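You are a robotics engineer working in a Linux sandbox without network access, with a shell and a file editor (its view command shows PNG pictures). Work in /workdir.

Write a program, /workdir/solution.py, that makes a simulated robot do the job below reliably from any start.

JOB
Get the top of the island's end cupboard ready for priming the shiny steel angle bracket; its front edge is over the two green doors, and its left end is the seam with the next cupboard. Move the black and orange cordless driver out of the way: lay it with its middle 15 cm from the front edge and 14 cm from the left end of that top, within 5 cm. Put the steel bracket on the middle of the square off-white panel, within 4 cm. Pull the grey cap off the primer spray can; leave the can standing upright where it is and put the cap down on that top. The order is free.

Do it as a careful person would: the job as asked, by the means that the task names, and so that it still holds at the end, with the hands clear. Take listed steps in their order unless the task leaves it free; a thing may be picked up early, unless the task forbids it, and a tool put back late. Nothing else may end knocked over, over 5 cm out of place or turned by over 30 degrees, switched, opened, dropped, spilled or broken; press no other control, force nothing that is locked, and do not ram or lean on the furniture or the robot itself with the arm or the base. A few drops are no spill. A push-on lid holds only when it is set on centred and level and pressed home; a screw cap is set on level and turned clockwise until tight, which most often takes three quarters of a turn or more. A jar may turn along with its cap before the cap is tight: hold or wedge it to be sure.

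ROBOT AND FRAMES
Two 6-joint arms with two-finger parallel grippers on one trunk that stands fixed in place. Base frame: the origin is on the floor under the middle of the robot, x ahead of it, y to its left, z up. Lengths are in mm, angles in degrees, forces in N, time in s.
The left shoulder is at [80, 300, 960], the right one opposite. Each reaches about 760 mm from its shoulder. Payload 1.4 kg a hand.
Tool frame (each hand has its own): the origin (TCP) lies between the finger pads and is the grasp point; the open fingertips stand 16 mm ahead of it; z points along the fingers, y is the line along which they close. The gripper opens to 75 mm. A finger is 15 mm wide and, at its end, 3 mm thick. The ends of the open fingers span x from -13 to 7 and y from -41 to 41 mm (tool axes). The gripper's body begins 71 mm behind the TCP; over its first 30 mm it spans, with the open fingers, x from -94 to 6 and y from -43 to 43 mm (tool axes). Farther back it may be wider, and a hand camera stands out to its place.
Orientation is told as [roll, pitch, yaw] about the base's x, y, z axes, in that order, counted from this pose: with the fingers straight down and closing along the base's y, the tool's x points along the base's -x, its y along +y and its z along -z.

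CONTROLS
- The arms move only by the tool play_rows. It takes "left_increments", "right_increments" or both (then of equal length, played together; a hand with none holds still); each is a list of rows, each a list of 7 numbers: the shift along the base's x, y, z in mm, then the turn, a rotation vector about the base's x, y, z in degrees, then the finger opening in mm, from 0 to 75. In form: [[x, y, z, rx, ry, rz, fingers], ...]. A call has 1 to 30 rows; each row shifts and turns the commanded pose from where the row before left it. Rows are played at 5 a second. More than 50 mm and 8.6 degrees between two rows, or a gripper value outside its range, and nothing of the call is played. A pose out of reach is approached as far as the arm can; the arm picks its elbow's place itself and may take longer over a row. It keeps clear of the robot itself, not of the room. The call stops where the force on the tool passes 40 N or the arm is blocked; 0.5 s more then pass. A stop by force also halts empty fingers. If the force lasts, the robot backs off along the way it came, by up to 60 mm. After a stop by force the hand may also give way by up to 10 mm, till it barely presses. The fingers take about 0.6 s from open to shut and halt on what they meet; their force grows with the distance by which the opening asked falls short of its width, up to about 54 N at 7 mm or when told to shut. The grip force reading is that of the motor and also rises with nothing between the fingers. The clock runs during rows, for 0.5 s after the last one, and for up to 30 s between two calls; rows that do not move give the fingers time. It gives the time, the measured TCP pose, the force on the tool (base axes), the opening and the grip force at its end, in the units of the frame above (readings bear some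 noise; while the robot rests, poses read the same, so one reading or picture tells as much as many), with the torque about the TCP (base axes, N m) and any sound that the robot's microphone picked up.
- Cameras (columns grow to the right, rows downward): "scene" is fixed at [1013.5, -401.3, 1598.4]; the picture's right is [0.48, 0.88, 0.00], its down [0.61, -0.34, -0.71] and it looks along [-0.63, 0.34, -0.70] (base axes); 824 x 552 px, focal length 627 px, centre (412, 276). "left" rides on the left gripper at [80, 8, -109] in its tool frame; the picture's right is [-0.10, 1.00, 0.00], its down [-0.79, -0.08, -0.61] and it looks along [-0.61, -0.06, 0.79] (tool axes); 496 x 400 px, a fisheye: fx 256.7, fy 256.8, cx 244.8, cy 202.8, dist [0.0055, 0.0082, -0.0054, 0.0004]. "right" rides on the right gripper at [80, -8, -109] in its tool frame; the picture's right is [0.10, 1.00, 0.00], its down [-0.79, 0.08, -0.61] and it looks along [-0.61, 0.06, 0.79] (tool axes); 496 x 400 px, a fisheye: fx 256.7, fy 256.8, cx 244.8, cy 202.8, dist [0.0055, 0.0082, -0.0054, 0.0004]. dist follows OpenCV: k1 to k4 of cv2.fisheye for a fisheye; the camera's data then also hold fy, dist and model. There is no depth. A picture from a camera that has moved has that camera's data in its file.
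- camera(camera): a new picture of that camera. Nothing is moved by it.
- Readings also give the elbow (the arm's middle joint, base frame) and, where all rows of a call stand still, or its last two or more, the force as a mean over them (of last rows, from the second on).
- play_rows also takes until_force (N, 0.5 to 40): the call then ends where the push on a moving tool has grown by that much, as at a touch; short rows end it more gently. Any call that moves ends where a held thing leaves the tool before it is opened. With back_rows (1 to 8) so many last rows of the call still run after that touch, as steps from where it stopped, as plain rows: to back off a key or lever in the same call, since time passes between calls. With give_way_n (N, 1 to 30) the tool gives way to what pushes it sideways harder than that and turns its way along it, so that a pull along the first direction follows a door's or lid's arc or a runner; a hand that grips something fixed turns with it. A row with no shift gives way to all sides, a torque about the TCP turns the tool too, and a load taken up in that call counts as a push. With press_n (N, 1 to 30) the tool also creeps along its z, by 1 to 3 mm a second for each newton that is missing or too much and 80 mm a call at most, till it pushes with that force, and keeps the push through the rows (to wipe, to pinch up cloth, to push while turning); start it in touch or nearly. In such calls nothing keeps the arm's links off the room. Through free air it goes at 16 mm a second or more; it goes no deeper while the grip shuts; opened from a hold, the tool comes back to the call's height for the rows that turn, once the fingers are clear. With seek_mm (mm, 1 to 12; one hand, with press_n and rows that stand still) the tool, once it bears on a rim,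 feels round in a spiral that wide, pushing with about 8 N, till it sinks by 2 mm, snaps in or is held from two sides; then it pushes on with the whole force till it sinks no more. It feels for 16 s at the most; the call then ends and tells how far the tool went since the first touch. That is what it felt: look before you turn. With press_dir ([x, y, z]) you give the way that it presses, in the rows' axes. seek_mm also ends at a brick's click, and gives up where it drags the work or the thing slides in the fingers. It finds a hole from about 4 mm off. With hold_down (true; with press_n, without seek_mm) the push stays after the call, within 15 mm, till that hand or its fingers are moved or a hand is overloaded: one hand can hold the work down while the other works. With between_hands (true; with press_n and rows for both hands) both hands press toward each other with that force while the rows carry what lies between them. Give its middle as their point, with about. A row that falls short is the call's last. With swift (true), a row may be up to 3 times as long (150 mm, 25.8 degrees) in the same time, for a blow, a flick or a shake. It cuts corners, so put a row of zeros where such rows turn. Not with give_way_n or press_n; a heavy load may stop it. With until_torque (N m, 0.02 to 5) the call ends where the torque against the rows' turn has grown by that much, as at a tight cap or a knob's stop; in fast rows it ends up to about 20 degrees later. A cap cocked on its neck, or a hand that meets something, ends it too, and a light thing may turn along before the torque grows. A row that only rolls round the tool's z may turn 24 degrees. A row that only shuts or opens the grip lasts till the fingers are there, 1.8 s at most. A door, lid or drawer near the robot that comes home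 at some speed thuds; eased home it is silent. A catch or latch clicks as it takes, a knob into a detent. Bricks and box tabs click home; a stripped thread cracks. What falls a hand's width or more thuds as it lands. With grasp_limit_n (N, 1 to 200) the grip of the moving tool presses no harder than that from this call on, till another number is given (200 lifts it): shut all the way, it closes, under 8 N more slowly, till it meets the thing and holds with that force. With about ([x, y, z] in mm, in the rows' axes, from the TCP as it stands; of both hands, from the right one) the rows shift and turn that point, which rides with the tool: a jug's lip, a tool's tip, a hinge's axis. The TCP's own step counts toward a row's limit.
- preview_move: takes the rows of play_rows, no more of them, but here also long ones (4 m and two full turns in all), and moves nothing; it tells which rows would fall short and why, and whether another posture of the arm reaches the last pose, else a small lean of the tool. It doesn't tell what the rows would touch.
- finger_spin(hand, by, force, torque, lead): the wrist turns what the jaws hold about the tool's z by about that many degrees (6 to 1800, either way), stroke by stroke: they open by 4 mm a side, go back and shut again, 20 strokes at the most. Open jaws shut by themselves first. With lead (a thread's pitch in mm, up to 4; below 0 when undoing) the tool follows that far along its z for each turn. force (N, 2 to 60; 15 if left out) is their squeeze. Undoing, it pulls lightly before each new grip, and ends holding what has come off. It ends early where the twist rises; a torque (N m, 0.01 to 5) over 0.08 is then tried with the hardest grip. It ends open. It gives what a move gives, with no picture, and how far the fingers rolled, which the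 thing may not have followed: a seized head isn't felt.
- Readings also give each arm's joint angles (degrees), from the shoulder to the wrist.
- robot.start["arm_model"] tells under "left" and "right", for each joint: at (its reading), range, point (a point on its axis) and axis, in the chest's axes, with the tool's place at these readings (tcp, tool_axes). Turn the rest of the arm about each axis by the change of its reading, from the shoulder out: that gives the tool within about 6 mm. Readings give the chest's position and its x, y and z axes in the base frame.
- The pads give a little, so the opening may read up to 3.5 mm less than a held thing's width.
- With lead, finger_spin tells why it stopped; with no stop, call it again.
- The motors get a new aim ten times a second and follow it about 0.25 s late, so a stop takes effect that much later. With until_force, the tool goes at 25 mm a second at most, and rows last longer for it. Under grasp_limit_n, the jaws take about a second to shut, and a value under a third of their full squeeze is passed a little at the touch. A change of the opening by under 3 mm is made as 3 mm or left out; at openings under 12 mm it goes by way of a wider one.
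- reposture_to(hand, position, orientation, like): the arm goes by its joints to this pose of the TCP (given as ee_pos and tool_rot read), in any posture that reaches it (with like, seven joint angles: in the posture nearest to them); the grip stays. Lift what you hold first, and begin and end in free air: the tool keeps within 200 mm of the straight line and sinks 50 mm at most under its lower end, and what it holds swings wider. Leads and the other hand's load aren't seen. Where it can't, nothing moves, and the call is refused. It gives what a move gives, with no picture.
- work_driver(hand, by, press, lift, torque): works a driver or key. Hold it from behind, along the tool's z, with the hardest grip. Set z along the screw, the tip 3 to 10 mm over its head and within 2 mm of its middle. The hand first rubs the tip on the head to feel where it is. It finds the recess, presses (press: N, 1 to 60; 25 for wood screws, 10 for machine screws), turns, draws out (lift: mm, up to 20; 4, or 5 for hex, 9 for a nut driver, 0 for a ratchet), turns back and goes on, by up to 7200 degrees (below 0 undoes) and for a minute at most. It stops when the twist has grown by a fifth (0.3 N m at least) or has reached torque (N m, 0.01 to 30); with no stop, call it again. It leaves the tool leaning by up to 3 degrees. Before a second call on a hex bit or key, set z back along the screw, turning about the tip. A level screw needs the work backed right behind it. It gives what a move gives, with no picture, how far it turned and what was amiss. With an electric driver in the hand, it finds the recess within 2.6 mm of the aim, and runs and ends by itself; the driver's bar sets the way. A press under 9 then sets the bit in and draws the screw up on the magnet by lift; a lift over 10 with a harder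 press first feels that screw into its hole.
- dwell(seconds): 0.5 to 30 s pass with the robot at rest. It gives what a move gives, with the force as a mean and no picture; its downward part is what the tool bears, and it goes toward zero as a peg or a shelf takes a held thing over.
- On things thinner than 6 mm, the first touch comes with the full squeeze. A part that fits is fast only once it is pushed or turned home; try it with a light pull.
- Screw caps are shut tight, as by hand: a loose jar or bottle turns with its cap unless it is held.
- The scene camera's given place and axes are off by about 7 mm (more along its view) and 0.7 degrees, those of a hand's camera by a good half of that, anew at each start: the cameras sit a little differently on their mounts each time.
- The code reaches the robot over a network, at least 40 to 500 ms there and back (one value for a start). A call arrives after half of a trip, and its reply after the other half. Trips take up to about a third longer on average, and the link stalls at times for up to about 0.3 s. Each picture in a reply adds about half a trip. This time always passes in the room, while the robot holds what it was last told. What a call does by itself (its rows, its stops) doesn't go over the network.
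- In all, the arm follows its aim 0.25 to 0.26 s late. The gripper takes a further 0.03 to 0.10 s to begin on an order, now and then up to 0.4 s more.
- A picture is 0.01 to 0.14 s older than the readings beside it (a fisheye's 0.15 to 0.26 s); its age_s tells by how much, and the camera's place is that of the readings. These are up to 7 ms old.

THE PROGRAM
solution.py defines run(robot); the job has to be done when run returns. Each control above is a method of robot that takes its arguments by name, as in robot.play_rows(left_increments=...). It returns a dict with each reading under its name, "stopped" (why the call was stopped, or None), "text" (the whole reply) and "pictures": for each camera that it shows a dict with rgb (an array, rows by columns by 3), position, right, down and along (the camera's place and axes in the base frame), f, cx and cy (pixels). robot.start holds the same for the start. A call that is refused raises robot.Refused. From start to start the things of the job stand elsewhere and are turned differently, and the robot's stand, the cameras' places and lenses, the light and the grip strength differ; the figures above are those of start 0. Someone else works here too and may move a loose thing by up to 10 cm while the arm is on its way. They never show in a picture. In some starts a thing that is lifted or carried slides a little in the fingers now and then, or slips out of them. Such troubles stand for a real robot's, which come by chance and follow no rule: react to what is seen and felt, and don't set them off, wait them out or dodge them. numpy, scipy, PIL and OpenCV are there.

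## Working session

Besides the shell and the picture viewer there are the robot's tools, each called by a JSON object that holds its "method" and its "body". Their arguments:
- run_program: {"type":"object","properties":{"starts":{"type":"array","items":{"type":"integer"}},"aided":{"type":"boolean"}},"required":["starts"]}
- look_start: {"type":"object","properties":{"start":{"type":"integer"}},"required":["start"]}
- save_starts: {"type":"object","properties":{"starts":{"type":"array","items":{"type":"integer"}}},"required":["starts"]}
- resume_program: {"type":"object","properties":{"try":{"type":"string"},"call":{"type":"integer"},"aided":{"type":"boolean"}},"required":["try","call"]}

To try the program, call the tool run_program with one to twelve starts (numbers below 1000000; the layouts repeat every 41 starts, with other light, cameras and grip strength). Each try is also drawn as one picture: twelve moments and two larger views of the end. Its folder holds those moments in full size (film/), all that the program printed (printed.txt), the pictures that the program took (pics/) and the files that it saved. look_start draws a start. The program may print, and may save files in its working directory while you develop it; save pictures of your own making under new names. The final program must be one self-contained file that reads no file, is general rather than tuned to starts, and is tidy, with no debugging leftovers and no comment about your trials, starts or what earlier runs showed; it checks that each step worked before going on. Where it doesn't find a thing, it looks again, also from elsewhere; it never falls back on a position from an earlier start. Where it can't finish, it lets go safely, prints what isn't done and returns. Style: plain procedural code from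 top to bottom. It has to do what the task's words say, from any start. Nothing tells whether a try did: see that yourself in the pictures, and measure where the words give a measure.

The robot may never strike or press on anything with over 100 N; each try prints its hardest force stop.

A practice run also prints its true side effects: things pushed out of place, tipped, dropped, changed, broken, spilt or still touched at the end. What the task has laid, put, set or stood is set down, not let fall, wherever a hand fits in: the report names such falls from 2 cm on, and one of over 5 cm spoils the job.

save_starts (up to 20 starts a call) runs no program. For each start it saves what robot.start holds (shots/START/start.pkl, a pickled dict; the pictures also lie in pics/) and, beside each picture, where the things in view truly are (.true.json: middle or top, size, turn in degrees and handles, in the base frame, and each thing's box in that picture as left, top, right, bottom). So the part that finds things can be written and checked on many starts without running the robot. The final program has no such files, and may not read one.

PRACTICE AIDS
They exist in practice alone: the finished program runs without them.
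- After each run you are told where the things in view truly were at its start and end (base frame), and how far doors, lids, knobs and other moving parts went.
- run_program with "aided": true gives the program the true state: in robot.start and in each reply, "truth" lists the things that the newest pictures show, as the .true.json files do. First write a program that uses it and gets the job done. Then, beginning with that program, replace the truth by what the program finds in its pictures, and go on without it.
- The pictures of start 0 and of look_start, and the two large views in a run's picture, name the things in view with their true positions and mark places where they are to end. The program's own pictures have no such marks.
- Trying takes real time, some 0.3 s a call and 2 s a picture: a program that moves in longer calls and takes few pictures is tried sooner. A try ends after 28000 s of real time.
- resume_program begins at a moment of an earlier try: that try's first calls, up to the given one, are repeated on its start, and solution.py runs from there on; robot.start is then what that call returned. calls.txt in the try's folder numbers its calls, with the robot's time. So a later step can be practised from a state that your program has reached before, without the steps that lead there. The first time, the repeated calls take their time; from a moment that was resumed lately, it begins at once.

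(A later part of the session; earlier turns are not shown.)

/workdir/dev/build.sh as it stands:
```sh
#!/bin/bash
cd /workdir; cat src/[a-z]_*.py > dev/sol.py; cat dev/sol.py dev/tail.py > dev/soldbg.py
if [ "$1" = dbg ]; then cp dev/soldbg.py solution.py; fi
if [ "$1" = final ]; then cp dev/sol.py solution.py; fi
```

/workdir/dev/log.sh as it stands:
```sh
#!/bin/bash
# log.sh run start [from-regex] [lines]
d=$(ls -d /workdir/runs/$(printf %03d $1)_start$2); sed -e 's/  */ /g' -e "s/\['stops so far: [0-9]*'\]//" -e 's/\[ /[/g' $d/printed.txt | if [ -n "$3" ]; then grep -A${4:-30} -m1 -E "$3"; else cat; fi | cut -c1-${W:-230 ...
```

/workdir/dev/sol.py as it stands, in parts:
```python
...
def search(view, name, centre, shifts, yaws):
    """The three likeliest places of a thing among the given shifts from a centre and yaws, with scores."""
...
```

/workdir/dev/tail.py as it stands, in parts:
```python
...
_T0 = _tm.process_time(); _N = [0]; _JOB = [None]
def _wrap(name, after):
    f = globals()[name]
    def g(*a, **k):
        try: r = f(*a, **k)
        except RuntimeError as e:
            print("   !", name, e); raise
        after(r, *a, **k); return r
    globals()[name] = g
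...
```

{"method": "run_program", "body": {"starts": [1,2,3]}}

```text
start 1: the program ran to its end; ended at 300 s after 128 calls; force stops 0; side effects: none; picture: runs/012_start1/film.png
truly, at the start (base frame, mm): cordless driver middle [389.0, 55.0, 903.0], turned -18.0 degrees; island end cupboard top top [450.0, -43.0, 870.0], turned -90.0 degrees; steel bracket middle [356.0, -211.0, 895.0], turned 92.0 degrees; primed panel middle [526.0, -293.0, 879.0], turned 98.0 degrees; spray can middle [577.0, -41.0, 959.0], turned -82.0 degrees; tool battery middle [437.0, 163.0, 908.0], turned -18.0 degrees; battery one release catch middle [491.0, 143.0, 907.0], turned to -0.0 degrees (shut 0.0, open 12.0); cordless driver trigger middle [413.0, 37.0, 902.0], slid to -0.0 (shut 0.0, open 9.0); cordless driver direction switch middle [329.0, -24.0, 899.0], slid to 0.0 (shut 0.0, open 14.0); cordless driver chuck middle [462.0, -28.0, 900.0], turned to 0.0 degrees (shut 0.0, open 360.0); lid middle [577.0, -41.0, 1043.0], turned -82.0 degrees
truly, at the end (base frame, mm): cordless driver middle [434.0, 223.0, 903.0], turned -14.0 degrees; island end cupboard top top [450.0, -43.0, 870.0], turned -90.0 degrees; steel bracket middle [537.0, -294.0, 913.0], turned 91.0 degrees; primed panel middle [526.0, -293.0, 879.0], turned 98.0 degrees; spray can middle [579.0, -40.0, 959.0], turned -82.0 degrees; tool battery middle [474.0, 333.0, 908.0], turned -14.0 degrees; battery one release catch middle [530.0, 318.0, 907.0], turned to -0.0 degrees (shut 0.0, open 12.0); cordless driver trigger middle [459.0, 206.0, 902.0], slid to -0.0 (shut 0.0, open 9.0); cordless driver direction switch middle [380.0, 140.0, 899.0], slid to 0.0 (shut 0.0,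 open 14.0)
truly, parts that move: battery one release catch turns from 0 (shut) to 12 (open) degrees: -0 at the start, -0 to -0 on the way, -0 at the end; cordless driver trigger slides from 0 (shut) to 9 (open) mm: -0 at the start, -0 to -0 on the way, -0 at the end; cordless driver direction switch slides from 0 (shut) to 14 (open) mm: 0 at the start, 0 to 0 on the way, 0 at the end; cordless driver chuck turns from 0 (shut) to 360 (open) degrees: 0 at the start, -0.7 to 0 on the way, -0.7 at the end; island inner door turns from 0 (shut) to 100 (open) degrees: 0 at the start, 0 to 0 on the way, 0 at the end; island end door turns from 0 (shut) to 100 (open) degrees: 0 at the start, 0 to 0 on the way, 0 at the end
.3 -316.1  903.8    4.6   -5.6   51. ] miss [-6.5 -1.4 -8.   0.2 -0.6  2. ] F [-3.1 -0.8 -2. ] w 3.4 
[270.8| 61]    r 5 [ 389.1 -316.6  934.5    4.5   -5.5   51.3] miss [ 0.4 -0.2 -3.7 -0.   0.  -0.3] F [-0.2 -0.2 -4.6] w 3.4 
[270.8| 61] LAY right bracket [-57.3  -7.2  32.2 -85.3  -5.5  51.6] [ 529.1 -294.2  888.    89.8] 71
[270.8| 62] route right [ 440.7 -329.6  977.1    9.5    4.    50.2] [ 517.7 -348.1  954.     7.6   -2.4   50.9] [ 536.1 -351.6  956.2    4.5   -5.5   51.6] {'panel': 19}
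[276.1| 62]    r 17 [ 535.6 -353.   962.5    4.8   -5.2   50.8] miss [-0.5 -1.4  6.3  0.2  0.3 -0.8] F [-5.1 -0.  -2.2] w 3.4 
[279.9| 63]    r 6 [ 539.9 -351.3  937.1    4.1   -5.6   51.3] miss [ 3.8  0.3  4.9 -0.4 -0.1 -0.3] F [ 0.1 -0.8  1.6] w 3.4 
[281.4| 63]    r 2 [ 538.7 -351.1  930.2    4.1   -5.6   51.4] miss [-1.2  0.2  0.1  0.  -0.   0.1] F [ 0.4 -0.7  1.7] w 3.4 
[282.9| 63]    r 2 [ 539.6 -351.4  923.9    4.1   -5.6   51.3] miss [-0.3 -0.1 -6.2  0.   0.   0. ] F [0.1 0.  1.6] w 3.4 
[284.4| 63]    r 2 [ 541.6 -351.4  920.4    4.    -5.7   50.8] miss [ 1.7 -0.1 -9.7 -0.1 -0.  -0.5] F [ 0.2 -0.6  2.5] w 3.4 
[285.9| 63]    r 2 [ 545.3 -351.2  919.8    3.9   -5.6   49.8] miss [  5.4   0.1 -10.3  -0.2   0.   -1.5] F [ 0.3 -0.6  5. ] w 3.4 
[287.6| 63]    r 3 [ 545.3 -350.8  920.3    3.9   -5.6   49.8] miss [  5.4   0.5 -26.5  -0.2   0.   -1.5] F [-2.4 -0.5 -1.2] w 3.4 
[289.1| 63]    r 2 [ 544.2 -351.3  919.2    3.8   -5.6   50.3] miss [-1.1 -0.5 -1.1 -0.1 -0.   0.5] F [ 0.3 -0.3  3.4] w 3.4 
[290.8| 63]    r 1 [ 536.4 -351.5  908.4    3.9   -5.6   52.8] miss [ -7.8  -0.2 -10.8   0.    0.    2.5] F [-0.9 -0.1  1.6] w 49.6 
[293.9| 63]    r 10 [ 481.1 -346.4  974.2    4.1   -5.4   54.6] miss [ -3.6   2.  -13.6   0.2   0.2   1.8] F [ 1.5 -0.  -2.8] w 49.6 
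[293.9| 63] route right [ 395.7 -377.6 1002.8   -7.3   -3.6   58.1] [ 310.4 -408.8 1031.4  -18.6   -1.8   61.5] [ 225. -440. 1060.  -30.   -0.   65.] {}
[298.6| 63]    r 18 [ 228.1 -440.6 1065.5  -30.    -0.5   64.7] miss [ 3.1 -0.6  5.5 -0.  -0.5 -0.3] F [ 0.7  2.1 -3.3] w 49.6 
      low scene look 43 can [581.8 -39.1 870.   -0.    0.    0. ] 0.48
      low scene look 44 bracket [ 561.4 -215.8  888.     9.     0.    -0. ] 0.45
[298.6| 68] survey 44 scene {'top': [302.0, 374.0, 870.0, 0.0], 'panel': [529.0, -294.0, 870.0, 8.0], 'driver': [436.0, 224.0, 870.0, -14.0], 'open can': [582.0, -39.0, 870.0, -0.0], 'cap': [397.0, -46.0, 870.0, 44.0], 'bracket': [539.0, -295.0, 888.0, 90.0]} missing set()
all done

start 2: the program ran to its end; ended at 272 s after 113 calls; force stops 0; side effects: none; picture: runs/012_start2/film.png
truly, at the start (base frame, mm): cordless driver middle [389.0, 105.0, 903.0], turned -18.0 degrees; island end cupboard top top [450.0, 7.0, 870.0], turned -90.0 degrees; steel bracket middle [343.0, -102.0, 895.0], turned 102.0 degrees; primed panel middle [513.0, -225.0, 879.0], turned -169.0 degrees; spray can middle [522.0, -49.0, 959.0], turned 89.0 degrees; tool battery middle [437.0, 213.0, 908.0], turned -18.0 degrees; battery one release catch middle [491.0, 193.0, 907.0], turned to -0.0 degrees (shut 0.0, open 12.0); cordless driver trigger middle [413.0, 87.0, 902.0], slid to -0.0 (shut 0.0, open 9.0); cordless driver direction switch middle [329.0, 26.0, 899.0], slid to 0.0 (shut 0.0, open 14.0); cordless driver chuck middle [462.0, 22.0, 900.0], turned to 0.0 degrees (shut 0.0, open 360.0); lid middle [522.0, -49.0, 1043.0], turned 89.0 degrees
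truly, at the end (base frame, mm): cordless driver middle [434.0, 266.0, 903.0], turned -13.0 degrees; island end cupboard top top [450.0, 7.0, 870.0], turned -90.0 degrees; steel bracket middle [518.0, -219.0, 913.0], turned 116.0 degrees; primed panel middle [513.0, -225.0, 879.0], turned -169.0 degrees; spray can middle [525.0, -50.0, 959.0], turned 89.0 degrees; lid middle [367.0, -341.0, 895.0], turned 51.0 degrees; tool battery middle [473.0, 377.0, 908.0], turned -13.0 degrees; cordless driver direction switch middle [382.0, 182.0, 899.0], slid to 0.0 (shut 0.0, open 14.0); cordless driver trigger middle [460.0, 250.0, 902.0], slid to -0.0 (shut 0.0, open 9.0); battery one release catch middle [529.0, 362.0, 907.0], turned to -0.0 degrees (shut 0.0, open 12.0); cordless driver chuck middle [514.0, 189.0, 900.0], turned to -0.7 degrees (shut 0.0, open 360.0)
truly, parts that move: battery one release catch turns from 0 (shut) to 12 (open) degrees: -0 at the start, -0 to -0 on the way, -0 at the end; cordless driver trigger slides from 0 (shut) to 9 (open) mm: -0 at the start, -0 to -0 on the way, -0 at the end; cordless driver direction switch slides from 0 (shut) to 14 (open) mm: 0 at the start, 0 to 0 on the way, 0 at the end; cordless driver chuck turns from 0 (shut) to 360 (open) degrees: 0 at the start, -0.7 to 0 on the way, -0.7 at the end; island inner door turns from 0 (shut) to 100 (open) degrees: 0 at the start, 0 to 0 on the way, 0 at the end; island end door turns from 0 (shut) to 100 (open) degrees: 0 at the start, 0 to 0 on the way, 0 at the end
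cket [ 62.7  -6.6  33.3 -90.4  -0.8  49.4] [ 511.9 -224.6  888.   116.5] 61
[238.3| 57] route right [ 412.9 -112.4  969.7   13.7  -17.9   48.4] [ 450.1 -138.6  950.3   20.5   -9.1   49.5] [ 489.8 -165.5  957.3   26.1   -0.8   49.4] {'panel': 22}
[244.3| 57]    r 21 [ 487.7 -164.3  964.1   25.5    0.2   48.8] miss [-2.1  1.2  6.8 -0.6  1.  -0.6] F [-6.9 -1.4 -3.2] w 3.4 
[245.8| 57]    r 2 [ 488.9 -164.6  957.4   26.3   -0.4   49.6] miss [-0.9  0.9  0.1  0.2  0.5  0.2] F [-5.5 -1.4 -2.2] w 3.4 
[249.0| 58]    r 5 [ 492.9 -164.8  938.5   26.4   -0.9   49. ] miss [ 3.1  0.7  5.2  0.3 -0.1 -0.4] F [ 0.3 -0.   1.6] w 3.4 
[250.5| 58]    r 2 [ 492.  -165.   931.9   26.4   -0.9   49. ] miss [-0.9 -0.2  0.4  0.   0.   0. ] F [-0.5  0.2  1.4] w 3.4 
[251.9| 58]    r 2 [ 492.9 -164.9  925.4   26.4   -1.    48.9] miss [ 0.  -0.1 -6.1  0.  -0.1 -0.1] F [0.3 0.1 1.5] w 3.4 
[253.4| 58]    r 2 [ 494.1 -165.   920.7   26.4   -1.2   48.3] miss [  1.2  -0.2 -10.8   0.   -0.3  -0.7] F [0.5 0.5 2.5] w 3.4 
[254.9| 58]    r 2 [ 497.1 -164.7  920.3   26.2   -1.5   47.5] miss [  4.2   0.1 -11.2  -0.2  -0.6  -1.5] F [-1.3  0.4  4.2] w 3.4 
[256.4| 58]    r 2 [ 501.5 -163.1  920.6   26.3   -1.7   46. ] miss [  8.6   1.7 -10.9  -0.1  -0.8  -3. ] F [-0.   0.1  6.6] w 3.4 
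[258.5| 58]    r 5 [ 497.6 -164.6  920.5   26.5   -1.5   47.4] miss [  4.7   0.2 -34.1   0.1  -0.6  -1.6] F [-3.4 -0.7 -1.2] w 3.4 
[260.0| 58]    r 2 [ 497.3 -164.4  919.7   26.4   -1.4   47.5] miss [-0.3  0.2 -0.8 -0.1  0.1  0.1] F [-2.5 -0.5  1.5] w 3.4 
[261.7| 58]    r 1 [ 490.1 -165.4  910.1   26.4   -0.5   49.9] miss [-7.2 -1.  -9.6  0.   0.9  2.4] F [-0.3  0.1  1. ] w 49.7 
[264.9| 58]    r 11 [ 434.1 -189.8  974.1   26.    -0.1   52.3] miss [ -6.7  -0.6 -13.   -0.4   0.5   2.4] F [-0.1  0.6 -2.9] w 49.7 
[264.9| 58] route right [ 364.4 -273.2 1002.7    7.4   -0.1   56.5] [ 294.7 -356.6 1031.4  -11.3   -0.    60.8] [ 225. -440. 1060.  -30.   -0.   65.] {}
[270.4| 58]    r 21 [ 225.6 -441.  1064.7  -29.9   -0.1   64. ] miss [ 0.6 -1.   4.7  0.1 -0.1 -1. ] F [-1.5  1.8 -4.2] w 49.7 
      low scene look 37 can [522.2 -51.3 870.   -0.    0.   -0. ] 0.51
      low scene look 38 bracket [546.7 235.8 870.  176.   -0.   -0. ] 0.39
[270.4| 63] survey 38 scene {'top': [302.0, 426.0, 870.0, 0.0], 'panel': [512.0, -225.0, 870.0, 11.0], 'driver': [434.0, 264.0, 870.0, -13.0], 'open can': [523.0, -51.0, 870.0, -0.0], 'cap': [366.0, -340.0, 870.0, -29.0], 'bracket': [517.0, -220.0, 888.0, 116.0]} missing set()
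all done

start 3: the program ran to its end; ended at 245 s after 114 calls; force stops 0; side effects: none; picture: runs/012_start3/film.png
truly, at the start (base frame, mm): cordless driver middle [389.0, 105.0, 903.0], turned -18.0 degrees; island end cupboard top top [450.0, 7.0, 870.0], turned -90.0 degrees; steel bracket middle [343.0, -187.0, 895.0], turned 75.0 degrees; primed panel middle [502.0, -180.0, 879.0], turned -176.0 degrees; spray can middle [570.0, 11.0, 959.0], turned 161.0 degrees; tool battery middle [437.0, 213.0, 908.0], turned -18.0 degrees; battery one release catch middle [491.0, 193.0, 907.0], turned to -0.0 degrees (shut 0.0, open 12.0); cordless driver trigger middle [413.0, 87.0, 902.0], slid to -0.0 (shut 0.0, open 9.0); cordless driver direction switch middle [329.0, 26.0, 899.0], slid to 0.0 (shut 0.0, open 14.0); cordless driver chuck middle [462.0, 22.0, 900.0], turned to 0.0 degrees (shut 0.0, open 360.0); lid middle [570.0, 11.0, 1043.0], turned 161.0 degrees
truly, at the end (base frame, mm): cordless driver middle [439.0, 274.0, 903.0], turned -14.0 degrees; island end cupboard top top [450.0, 7.0, 870.0], turned -90.0 degrees; steel bracket middle [511.0, -179.0, 913.0], turned 76.0 degrees; primed panel middle [502.0, -180.0, 879.0], turned -176.0 degrees; spray can middle [573.0, 13.0, 959.0], turned 161.0 degrees; tool battery middle [480.0, 385.0, 908.0], turned -14.0 degrees; cordless driver direction switch middle [385.0, 192.0, 899.0], slid to 0.0 (shut 0.0, open 14.0); cordless driver trigger middle [464.0, 258.0, 902.0], slid to -0.0 (shut 0.0, open 9.0); battery one release catch middle [536.0, 369.0, 907.0], turned to -0.0 degrees (shut 0.0, open 12.0); cordless driver chuck middle [517.0, 196.0, 900.0], turned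 to 0.3 degrees (shut 0.0, open 360.0)
truly, parts that move: battery one release catch turns from 0 (shut) to 12 (open) degrees: -0 at the start, -0 to -0 on the way, -0 at the end; cordless driver trigger slides from 0 (shut) to 9 (open) mm: -0 at the start, -0 to -0 on the way, -0 at the end; cordless driver direction switch slides from 0 (shut) to 14 (open) mm: 0 at the start, 0 to 0 on the way, 0 at the end; cordless driver chuck turns from 0 (shut) to 360 (open) degrees: 0 at the start, 0 to 0.3 on the way, 0.3 at the end; island inner door turns from 0 (shut) to 100 (open) degrees: 0 at the start, 0 to 0 on the way, 0 at the end; island end door turns from 0 (shut) to 100 (open) degrees: 0 at the start, 0 to 0 on the way, 0 at the end
-13.     1.2   50.4] miss [ 0.6  0.5 -2.1 -0.   0.3 -0. ] F [-0.7 -0.7 -4. ] w 3.5 
[218.5| 52] LAY right bracket [-57.1  -9.8  29.8 -87.8   0.9  50.4] [ 501.2 -180.6  888.    74.8] 72
[218.5| 53] route right [ 439.3 -225.1  964.6  -12.5   11.3   48.4] [ 481.8 -239.6  951.4  -11.8    2.8   49.5] [ 495.7 -238.3  953.8  -13.     0.9   50.4] {'panel': 23}
[223.6| 53]    r 17 [ 495.1 -236.7  956.1  -12.8    1.5   49.8] miss [-0.6  1.6  2.3  0.2  0.6 -0.6] F [-5.2 -1.8 -2.6] w 3.5 
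[226.7| 54]    r 5 [ 498.6 -238.   934.3  -13.1    0.7   50.4] miss [ 2.9  0.3  4.5 -0.1 -0.2  0. ] F [-3.2 -0.7 -0.1] w 3.5 
[228.0| 54]    r 2 [ 498.7 -238.   928.4  -13.1    0.8   50.4] miss [ 0.1  0.   1.1  0.1  0.1 -0. ] F [0.8 0.1 1.3] w 3.5 
[229.4| 54]    r 2 [ 498.6 -238.5  921.8  -13.3    0.8   50.3] miss [ 0.  -0.5 -5.5 -0.1  0.1 -0.1] F [0.5 0.6 2. ] w 3.5 
[230.8| 54]    r 2 [ 500.2 -238.3  917.7  -13.2    1.    49.9] miss [ 1.6 -0.3 -9.6 -0.   0.3 -0.5] F [-0.1  0.2  3. ] w 3.5 
[232.2| 54]    r 2 [ 504.5 -237.1  918.2  -13.2    1.4   48.6] miss [ 5.9  0.9 -9.1 -0.1  0.7 -1.8] F [-0.2 -0.1  5.8] w 3.5 
[233.8| 54]    r 3 [ 503.8 -238.   918.5  -13.3    1.4   48.8] miss [  5.2   0.  -26.7  -0.2   0.7  -1.6] F [-2.8 -0.7 -1.4] w 3.5 
[235.2| 54]    r 2 [ 503.1 -237.2  918.   -13.1    1.1   48.9] miss [-0.7  0.8 -0.5  0.2 -0.2  0.1] F [ 0.3 -0.4  3.1] w 3.5 
[236.7| 54]    r 1 [ 494.8 -239.9  908.2  -13.4   -0.1   51.3] miss [-8.3 -2.7 -9.8 -0.2 -1.2  2.4] F [-0.2 -0.1  1.6] w 49.8 
[239.9| 54]    r 11 [ 439.6 -228.5  975.2  -12.9   -1.    53.4] miss [ -3.5  -1.  -11.3   0.4  -0.9   2.1] F [-0.  -0.9 -2.8] w 49.8 
[239.9| 54] route right [ 368.1 -299.  1003.5  -18.6   -0.6   57.3] [ 296.5 -369.5 1031.7  -24.3   -0.3   61.1] [ 225. -440. 1060.  -30.   -0.   65.] {}
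[244.5| 54]    r 18 [ 224.  -442.2 1064.5  -30.3    0.1   64. ] miss [-1.  -2.2  4.5 -0.3  0.1 -1. ] F [-1.   1.7 -3.6] w 49.8 
      low scene look 37 can [572.8  12.5 870.    0.    0.   -0. ] 0.49
      low scene look 38 bracket [ 509.1 -180.5  888.    75.8    0.     0. ] 0.63
      low scene look 38 bracket [ 546.5 -105.4  888.     2.1    0.     0. ] 0.49
      low scene look 38 bracket [ 546.9 -258.4  888.     2.6   -0.     0. ] 0.52
[244.5| 58] survey 38 scene {'top': [304.0, 426.0, 870.0, 0.0], 'panel': [501.0, -181.0, 870.0, 4.0], 'driver': [439.0, 273.0, 870.0, -14.0], 'open can': [573.0, 12.0, 870.0, 0.0], 'cap': [363.0, 16.0, 870.0, 42.0], 'bracket': [509.0, -180.0, 888.0, 76.0]} missing set()
all done
```

```bash
cd /workdir && for s in 1 2 3; do echo == $s; grep -E "TAKE|hand look|MOVED|!|^(driver|cap|bracket):|heard|stopped" runs/012_start$s/printed.txt | sed -e 's/  */ /g' | cut -c1-200; done
```

```text
== 1
[ 24.0| 19] TAKE left driver [ -2.5 34. 31. -90. 4. 82. ]
 hand look 7 driver [388.4 54.4 871.6 338.7 0.8 -1.6] [-2. -1.6 1.6 -3.2 0.8 -1.6] 0.85
 hand look 9 driver [388.3 54.1 872.4 338.5 1.2 -2.2] [-0.1 -0.4 0.8 -0.1 0.4 -0.5] 0.81
 hand look 11 driver [388.5 54.8 872.1 338.7 1.1 -1.8] [ 0.3 0.7 -0.3 0.1 -0.2 0.4] 0.80
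[ 93.0| 30] TAKE right can [ -1.3 -3.7 108.8 70. 0. 12. ]
 hand look 16 can [588.3 -30.2 866.8 -0.3 2.8 5.2] [ 8.8 10.1 -3.2 -0.3 2.8 5.2] 0.94
 hand look 18 can [588.1 -28.9 869.4 -1. 2.4 5.4] [-0.2 1.3 2.6 -0.7 -0.4 0.1] 0.90
 hand look 20 can [587.4 -28.4 870.5 -1.1 2.7 5.2] [-0.7 0.5 1.2 -0.1 0.3 -0.1] 0.85
[120.2| 36] TAKE left can [ -0.4 0.8 176.4 -60. 0. 26. ]
 hand look 22 can [572.3 -37.6 868.2 -2. -0.2 2.4] [-7.2 2.7 -1.8 -2. -0.2 2.4] 0.83
 hand look 24 can [575.2 -35.8 868.6 -0.6 -0.2 2.1] [ 2.9 1.8 0.4 1.4 -0. -0.3] 0.79
 hand look 26 can [576.2 -36.2 868.7 -2. -0.2 2.4] [ 1.1 -0.4 0.1 -1.4 0.1 0.3] 0.69
[162.3| 40] l 28 [ 582.8 -45.2 1114.2 -62.9 8.4 15.4] miss [-1.5 -3.1 4.4 -0.7 0.5 -0.7] F [-1.3 0.5 0.9] w 65.0 ['heard: pop']
[162.3| 40] r 28 [586.2 -31.4 978.1 68.8 -5.6 12.5] miss [ 8.8 4.3 28.4 0.5 -4.2 -3.7] F [-3.7 -1.4 2.3] w 65.0 ['heard: pop']
[219.0| 45] TAKE right bracket [-58.5 0. 32. -90. 0. 50. ]
 hand look 31 bracket [ 360.5 -207.6 868.8 96.3 5. -0.1] [ 3.6 3.9 -1.2 4.2 5. -0.1] 0.83
 hand look 33 bracket [ 349.4 -210.4 859.3 93.7 5.2 -0.2] [-11.1 -2.7 -9.5 -2.6 0.2 -0.1] 0.33
bracket: the right hand does not see the bracket where it should be
[241.5| 55] TAKE right bracket [-58.5 0. 32. -90. 0. 50. ]
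 hand look 37 bracket [ 385.4 -255.1 868.4 94.7 5.2 -1. ] [ 3.7 3.9 -1.6 4.9 5.2 -1. ] 0.81
 hand look 39 bracket [ 384.1 -256.9 869.9 94.7 5.3 -1. ] [-1.3 -1.7 1.5 -0.1 0.1 0. ] 0.79
 hand look 41 bracket [ 383.3 -258. 870.9 94.4 5.3 -1.1] [-0.8 -1.1 1.1 -0.3 0. -0.1] 0.79
== 2
[ 23.5| 18] TAKE left driver [ -2.5 34. 31. -90. 4. 82. ]
 hand look 7 driver [389.7 97.4 877. 342.1 1.4 2.4] [ 1.4 -6.7 7. 0.2 1.4 2.4] 0.87
 hand look 9 driver [388.3 96.3 876.8 342.2 1.8 3. ] [-1.4 -1.1 -0.1 0.1 0.4 0.5] 0.83
 hand look 11 driver [388.8 96.1 877.9 342.1 1.4 2.6] [ 0.5 -0.2 1. -0.1 -0.4 -0.4] 0.82
[ 85.9| 36] TAKE left can [ -2.6 3. 108.5 -50. 0. 7. ]
 hand look 16 can [514.8 -53.5 891.3 -1.1 2.6 2.7] [-5.7 -2.7 21.3 -1.1 2.6 2.7] 0.91
 hand look 18 can [511.7 -55.2 891.1 -1.8 3.1 3.5] [-3.1 -1.7 -0.2 -0.8 0.5 0.9] 0.90
 hand look 20 can [511.5 -55.3 891.7 -1.1 3.1 3.3] [-0.3 -0.1 0.5 0.7 0. -0.2] 0.89
[118.8| 42] TAKE right can [ -0.3 -0.8 176.6 70. 0. 34. ]
 hand look 22 can [522.6 -48.5 870.3 0.2 1. 1.9] [2. 2.3 0.3 0.2 1. 1.9] 0.88
 hand look 24 can [523.3 -49.2 870.7 0.9 0.4 2. ] [ 0.7 -0.7 0.4 0.7 -0.6 0.1] 0.89
 hand look 26 can [524.1 -49.1 871.6 1.2 0.7 1.6] [ 0.8 0.1 0.8 0.3 0.3 -0.3] 0.82
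[162.9| 46] l 28 [ 510.5 -53.3 1000. -51.3 0.4 2.3] miss [ 16.6 -11.7 68.4 -0.6 4.1 -11.9] F [-1.1 0.9 5.4] w 65.5 ['heard: pop']
[162.9| 46] r 28 [ 533.5 -36.2 1111.7 72.7 -9.2 25.6] miss [ 2.7 0.3 3.4 -0.7 -0.5 -0.3] F [-5.2 -1.8 -2.6] w 64.8 ['heard: pop']
[209.2| 50] TAKE right bracket [ 58.5 0. 32. -90. 0. 50. ]
 hand look 31 bracket [349.1 -95.8 874.2 101.9 0.7 0.3] [6.6 8.1 4.2 0.3 0.7 0.3] 0.78
 hand look 33 bracket [348.6 -98. 873.8 101.7 0.7 0.7] [-0.4 -2.1 -0.4 -0.2 0.1 0.4] 0.80
 hand look 35 bracket [348.4 -98.1 873.9 101.4 0.8 0.8] [-0.2 -0.1 0.1 -0.2 0. 0.1] 0.78
== 3
[ 24.0| 19] TAKE left driver [ -2.5 34. 31. -90. 4. 82. ]
 hand look 7 driver [389.4 103.8 873.1 341.1 0.6 -0.4] [ 0.9 -0.8 3.1 -0.6 0.6 -0.4] 0.86
 hand look 9 driver [389.5 103.7 872.9 341.1 1. -0.7] [ 0.1 -0.1 -0.2 -0. 0.4 -0.3] 0.84
 hand look 11 driver [389.3 103.3 872. 341.2 0.9 -0.5] [-0.3 -0.4 -0.9 0.1 -0. 0.2] 0.81
[ 89.3| 30] TAKE right can [ -0. -3.9 108.8 90. 0. 12. ]
 hand look 16 can [568.8 12.5 871. 1.3 -0.9 0.7] [-1.8 2.9 1. 1.3 -0.9 0.7] 0.90
 hand look 18 can [569.7 12.7 871.7 1.7 -1.2 0.7] [ 0.9 0.2 0.7 0.4 -0.2 -0.1] 0.91
 hand look 20 can [570.2 13.1 872.4 1.7 -0.4 0.5] [ 0.5 0.4 0.7 -0.1 0.8 -0.2] 0.84
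[117.0| 35] TAKE left can [ -0.2 0.9 176.3 -80. 0. 18. ]
 hand look 22 can [570.9 14.5 870. 0.3 0.9 0.6] [0.3 4.9 0. 0.3 0.9 0.6] 0.77
 hand look 24 can [571.4 14.3 869.5 0. 1.4 0.6] [ 0.5 -0.3 -0.5 -0.3 0.4 0.1] 0.72
 hand look 26 can [571.6 12.7 870.3 -0.1 1.1 0.5] [ 0.2 -1.6 0.8 -0.1 -0.2 -0.1] 0.69
[148.6| 41] l 28 [ 572.1 7.2 1110.1 -82.4 9.7 10.7] miss [ 1.3 0.9 1.7 0. 0.6 -0.4] F [-0.3 0.4 0.7] w 64.5 ['heard: pop']
[148.6| 41] r 28 [574. 11.9 980.1 91.9 -1. 11.2] miss [ 5.1 6.3 35.2 2.3 -5.7 -3.5] F [-3.1 -1.1 4.6] w 65.5 ['heard: pop']
[194.9| 46] TAKE right bracket [-58.5 0. 32. -90. 0. 50. ]
 hand look 31 bracket [ 351. -186.1 868.2 76.3 -0.7 -0.6] [ 9.8 0.5 -1.8 1.4 -0.7 -0.6] 0.86
 hand look 33 bracket [ 349.6 -187.3 869. 76.5 -0.9 -0.5] [-1.4 -1.1 0.8 0.2 -0.3 0.1] 0.88
 hand look 35 bracket [ 349.9 -187. 868.8 76.9 -1. -0.3] [ 0.3 0.3 -0.2 0.4 -0.1 0.1] 0.89
```

View /workdir/runs/012_start1/film.png

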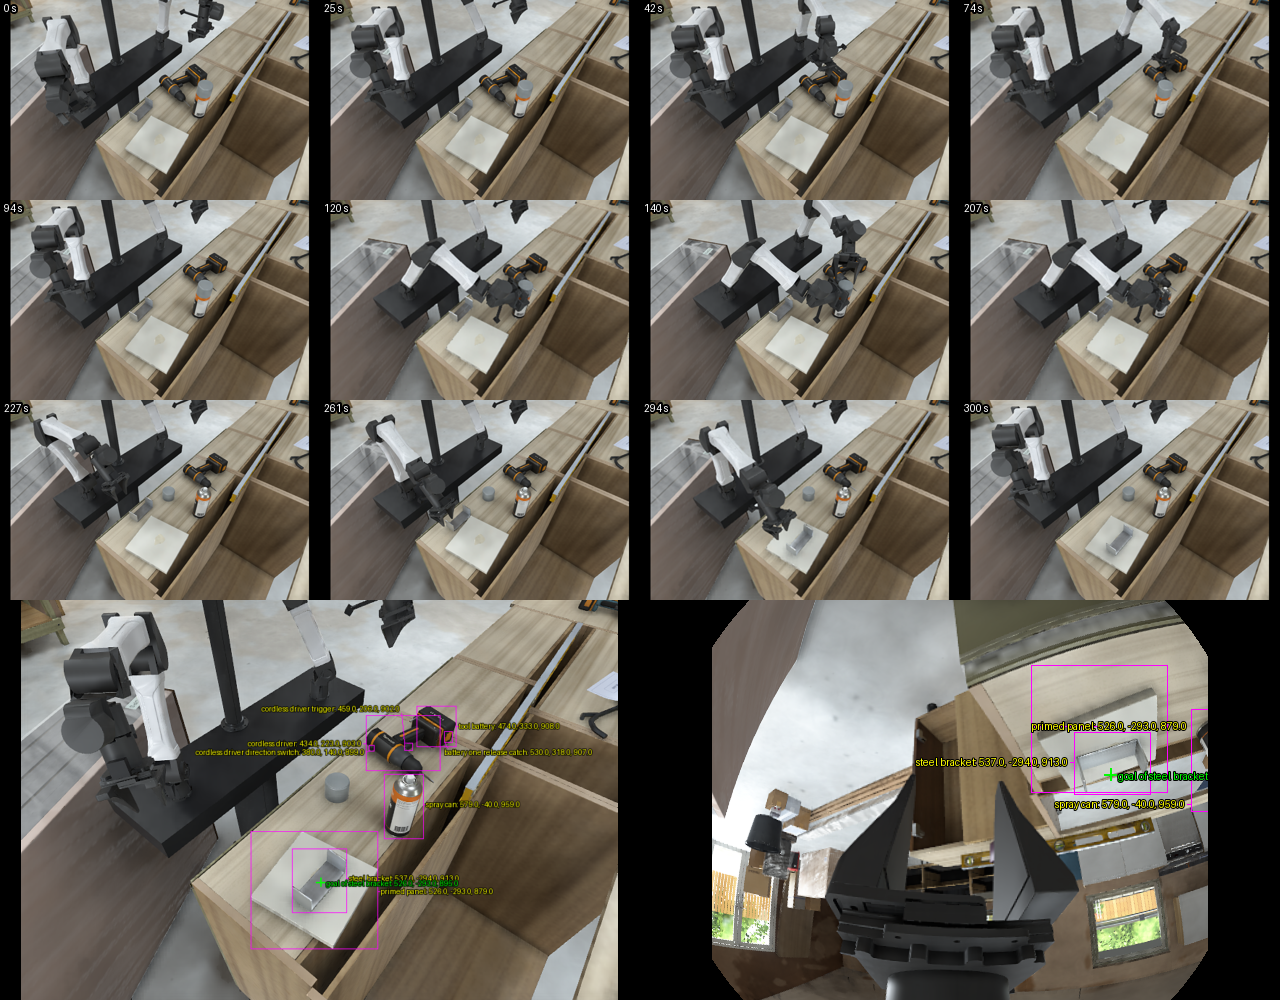

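```bash
cd /workdir && python3 - <<'EOF'
s=open('dev/tail.py').read()
s=s.replace('''def _wrap(name, after):''','''import builtins as _bi
def print(*a):
    t = " ".join(map(str, a))
    with open("log.txt", "a") as f: f.write(t + "\\n")
    if not t.startswith(("[", " ", "find_")): _bi.print(t)
def _wrap(name, after):''',1)
open('dev/tail.py','w').write(s)
EOF
sed -i 's/printed.txt/log.txt/' dev/log.sh dev/t_aim.py; for s in 1 2 3; do cp runs/012_start$s/printed.txt runs/012_start$s/log.txt; done
cat > dev/brief.sh <<'EOF'
#!/bin/bash
# brief.sh run : key events of every start
for d in /workdir/runs/$(printf %03d $1)_start*; do echo "== $(basename $d)"; python3 - $d <<'PY'
import sys,re
o=[]
for l in open(sys.argv[1]+'/log.txt'):
    l=re.sub(r' +',' ',l.rstrip()).replace('[ ','[')
    if ' TAKE ' in l: m=re.match(r'\[ ?([\d.]+)\|.*TAKE (\w)\w+ (\w+) \[(.*)\]',l); o.append('\n %s %s %s dip%s:'%(m[1].split('.')[0],m[2],m[3],m[4].split()[-1]))
    elif 'hand look' in l: o.append(l.split()[-1])
    elif l.startswith('find_'): o.append(l.split()[-1])
    elif 'MOVED' in l or not l.startswith(('[',' ')): o.append('<'+l.strip()[:110]+'>')
    elif 'heard' in l: 
        h='{%s %s}'%(l[1:].split('|')[0].strip(),re.search(r"heard: ([^']*)",l)[1])
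        if h not in o: o.append(h)
    elif 'survey' in l and 'set()' not in l: o.append('<%s missing %s>'%(l.split()[3],l.split('missing')[1]))
print(' '.join(o))
PY
done
EOF
chmod +x dev/brief.sh; dev/brief.sh 12; dev/build.sh dbg
```

```text
== 012_start1
0.91 0.90 0.90 0.68 
 24 l driver dip82.: 0.85 0.81 0.80 
 93 r can dip12.: 0.94 0.90 0.85 
 120 l can dip26.: 0.83 0.79 0.69 {162.3 pop} 
 219 r bracket dip50.: 0.83 0.33 <bracket: the right hand does not see the bracket where it should be> 
 241 r bracket dip50.: 0.81 0.79 0.79 <all done>
== 012_start2
0.78 0.92 0.70 0.54 
 23 l driver dip82.: 0.87 0.83 0.82 
 85 l can dip7.: 0.91 0.90 0.89 
 118 r can dip34.: 0.88 0.89 0.82 {162.9 pop} 
 209 r bracket dip50.: 0.78 0.80 0.78 <all done>
== 012_start3
0.85 0.91 0.84 0.70 
 24 l driver dip82.: 0.86 0.84 0.81 
 89 r can dip12.: 0.90 0.91 0.84 
 117 l can dip18.: 0.77 0.72 0.69 {148.6 pop} 
 194 r bracket dip50.: 0.86 0.88 0.89 <all done>
```

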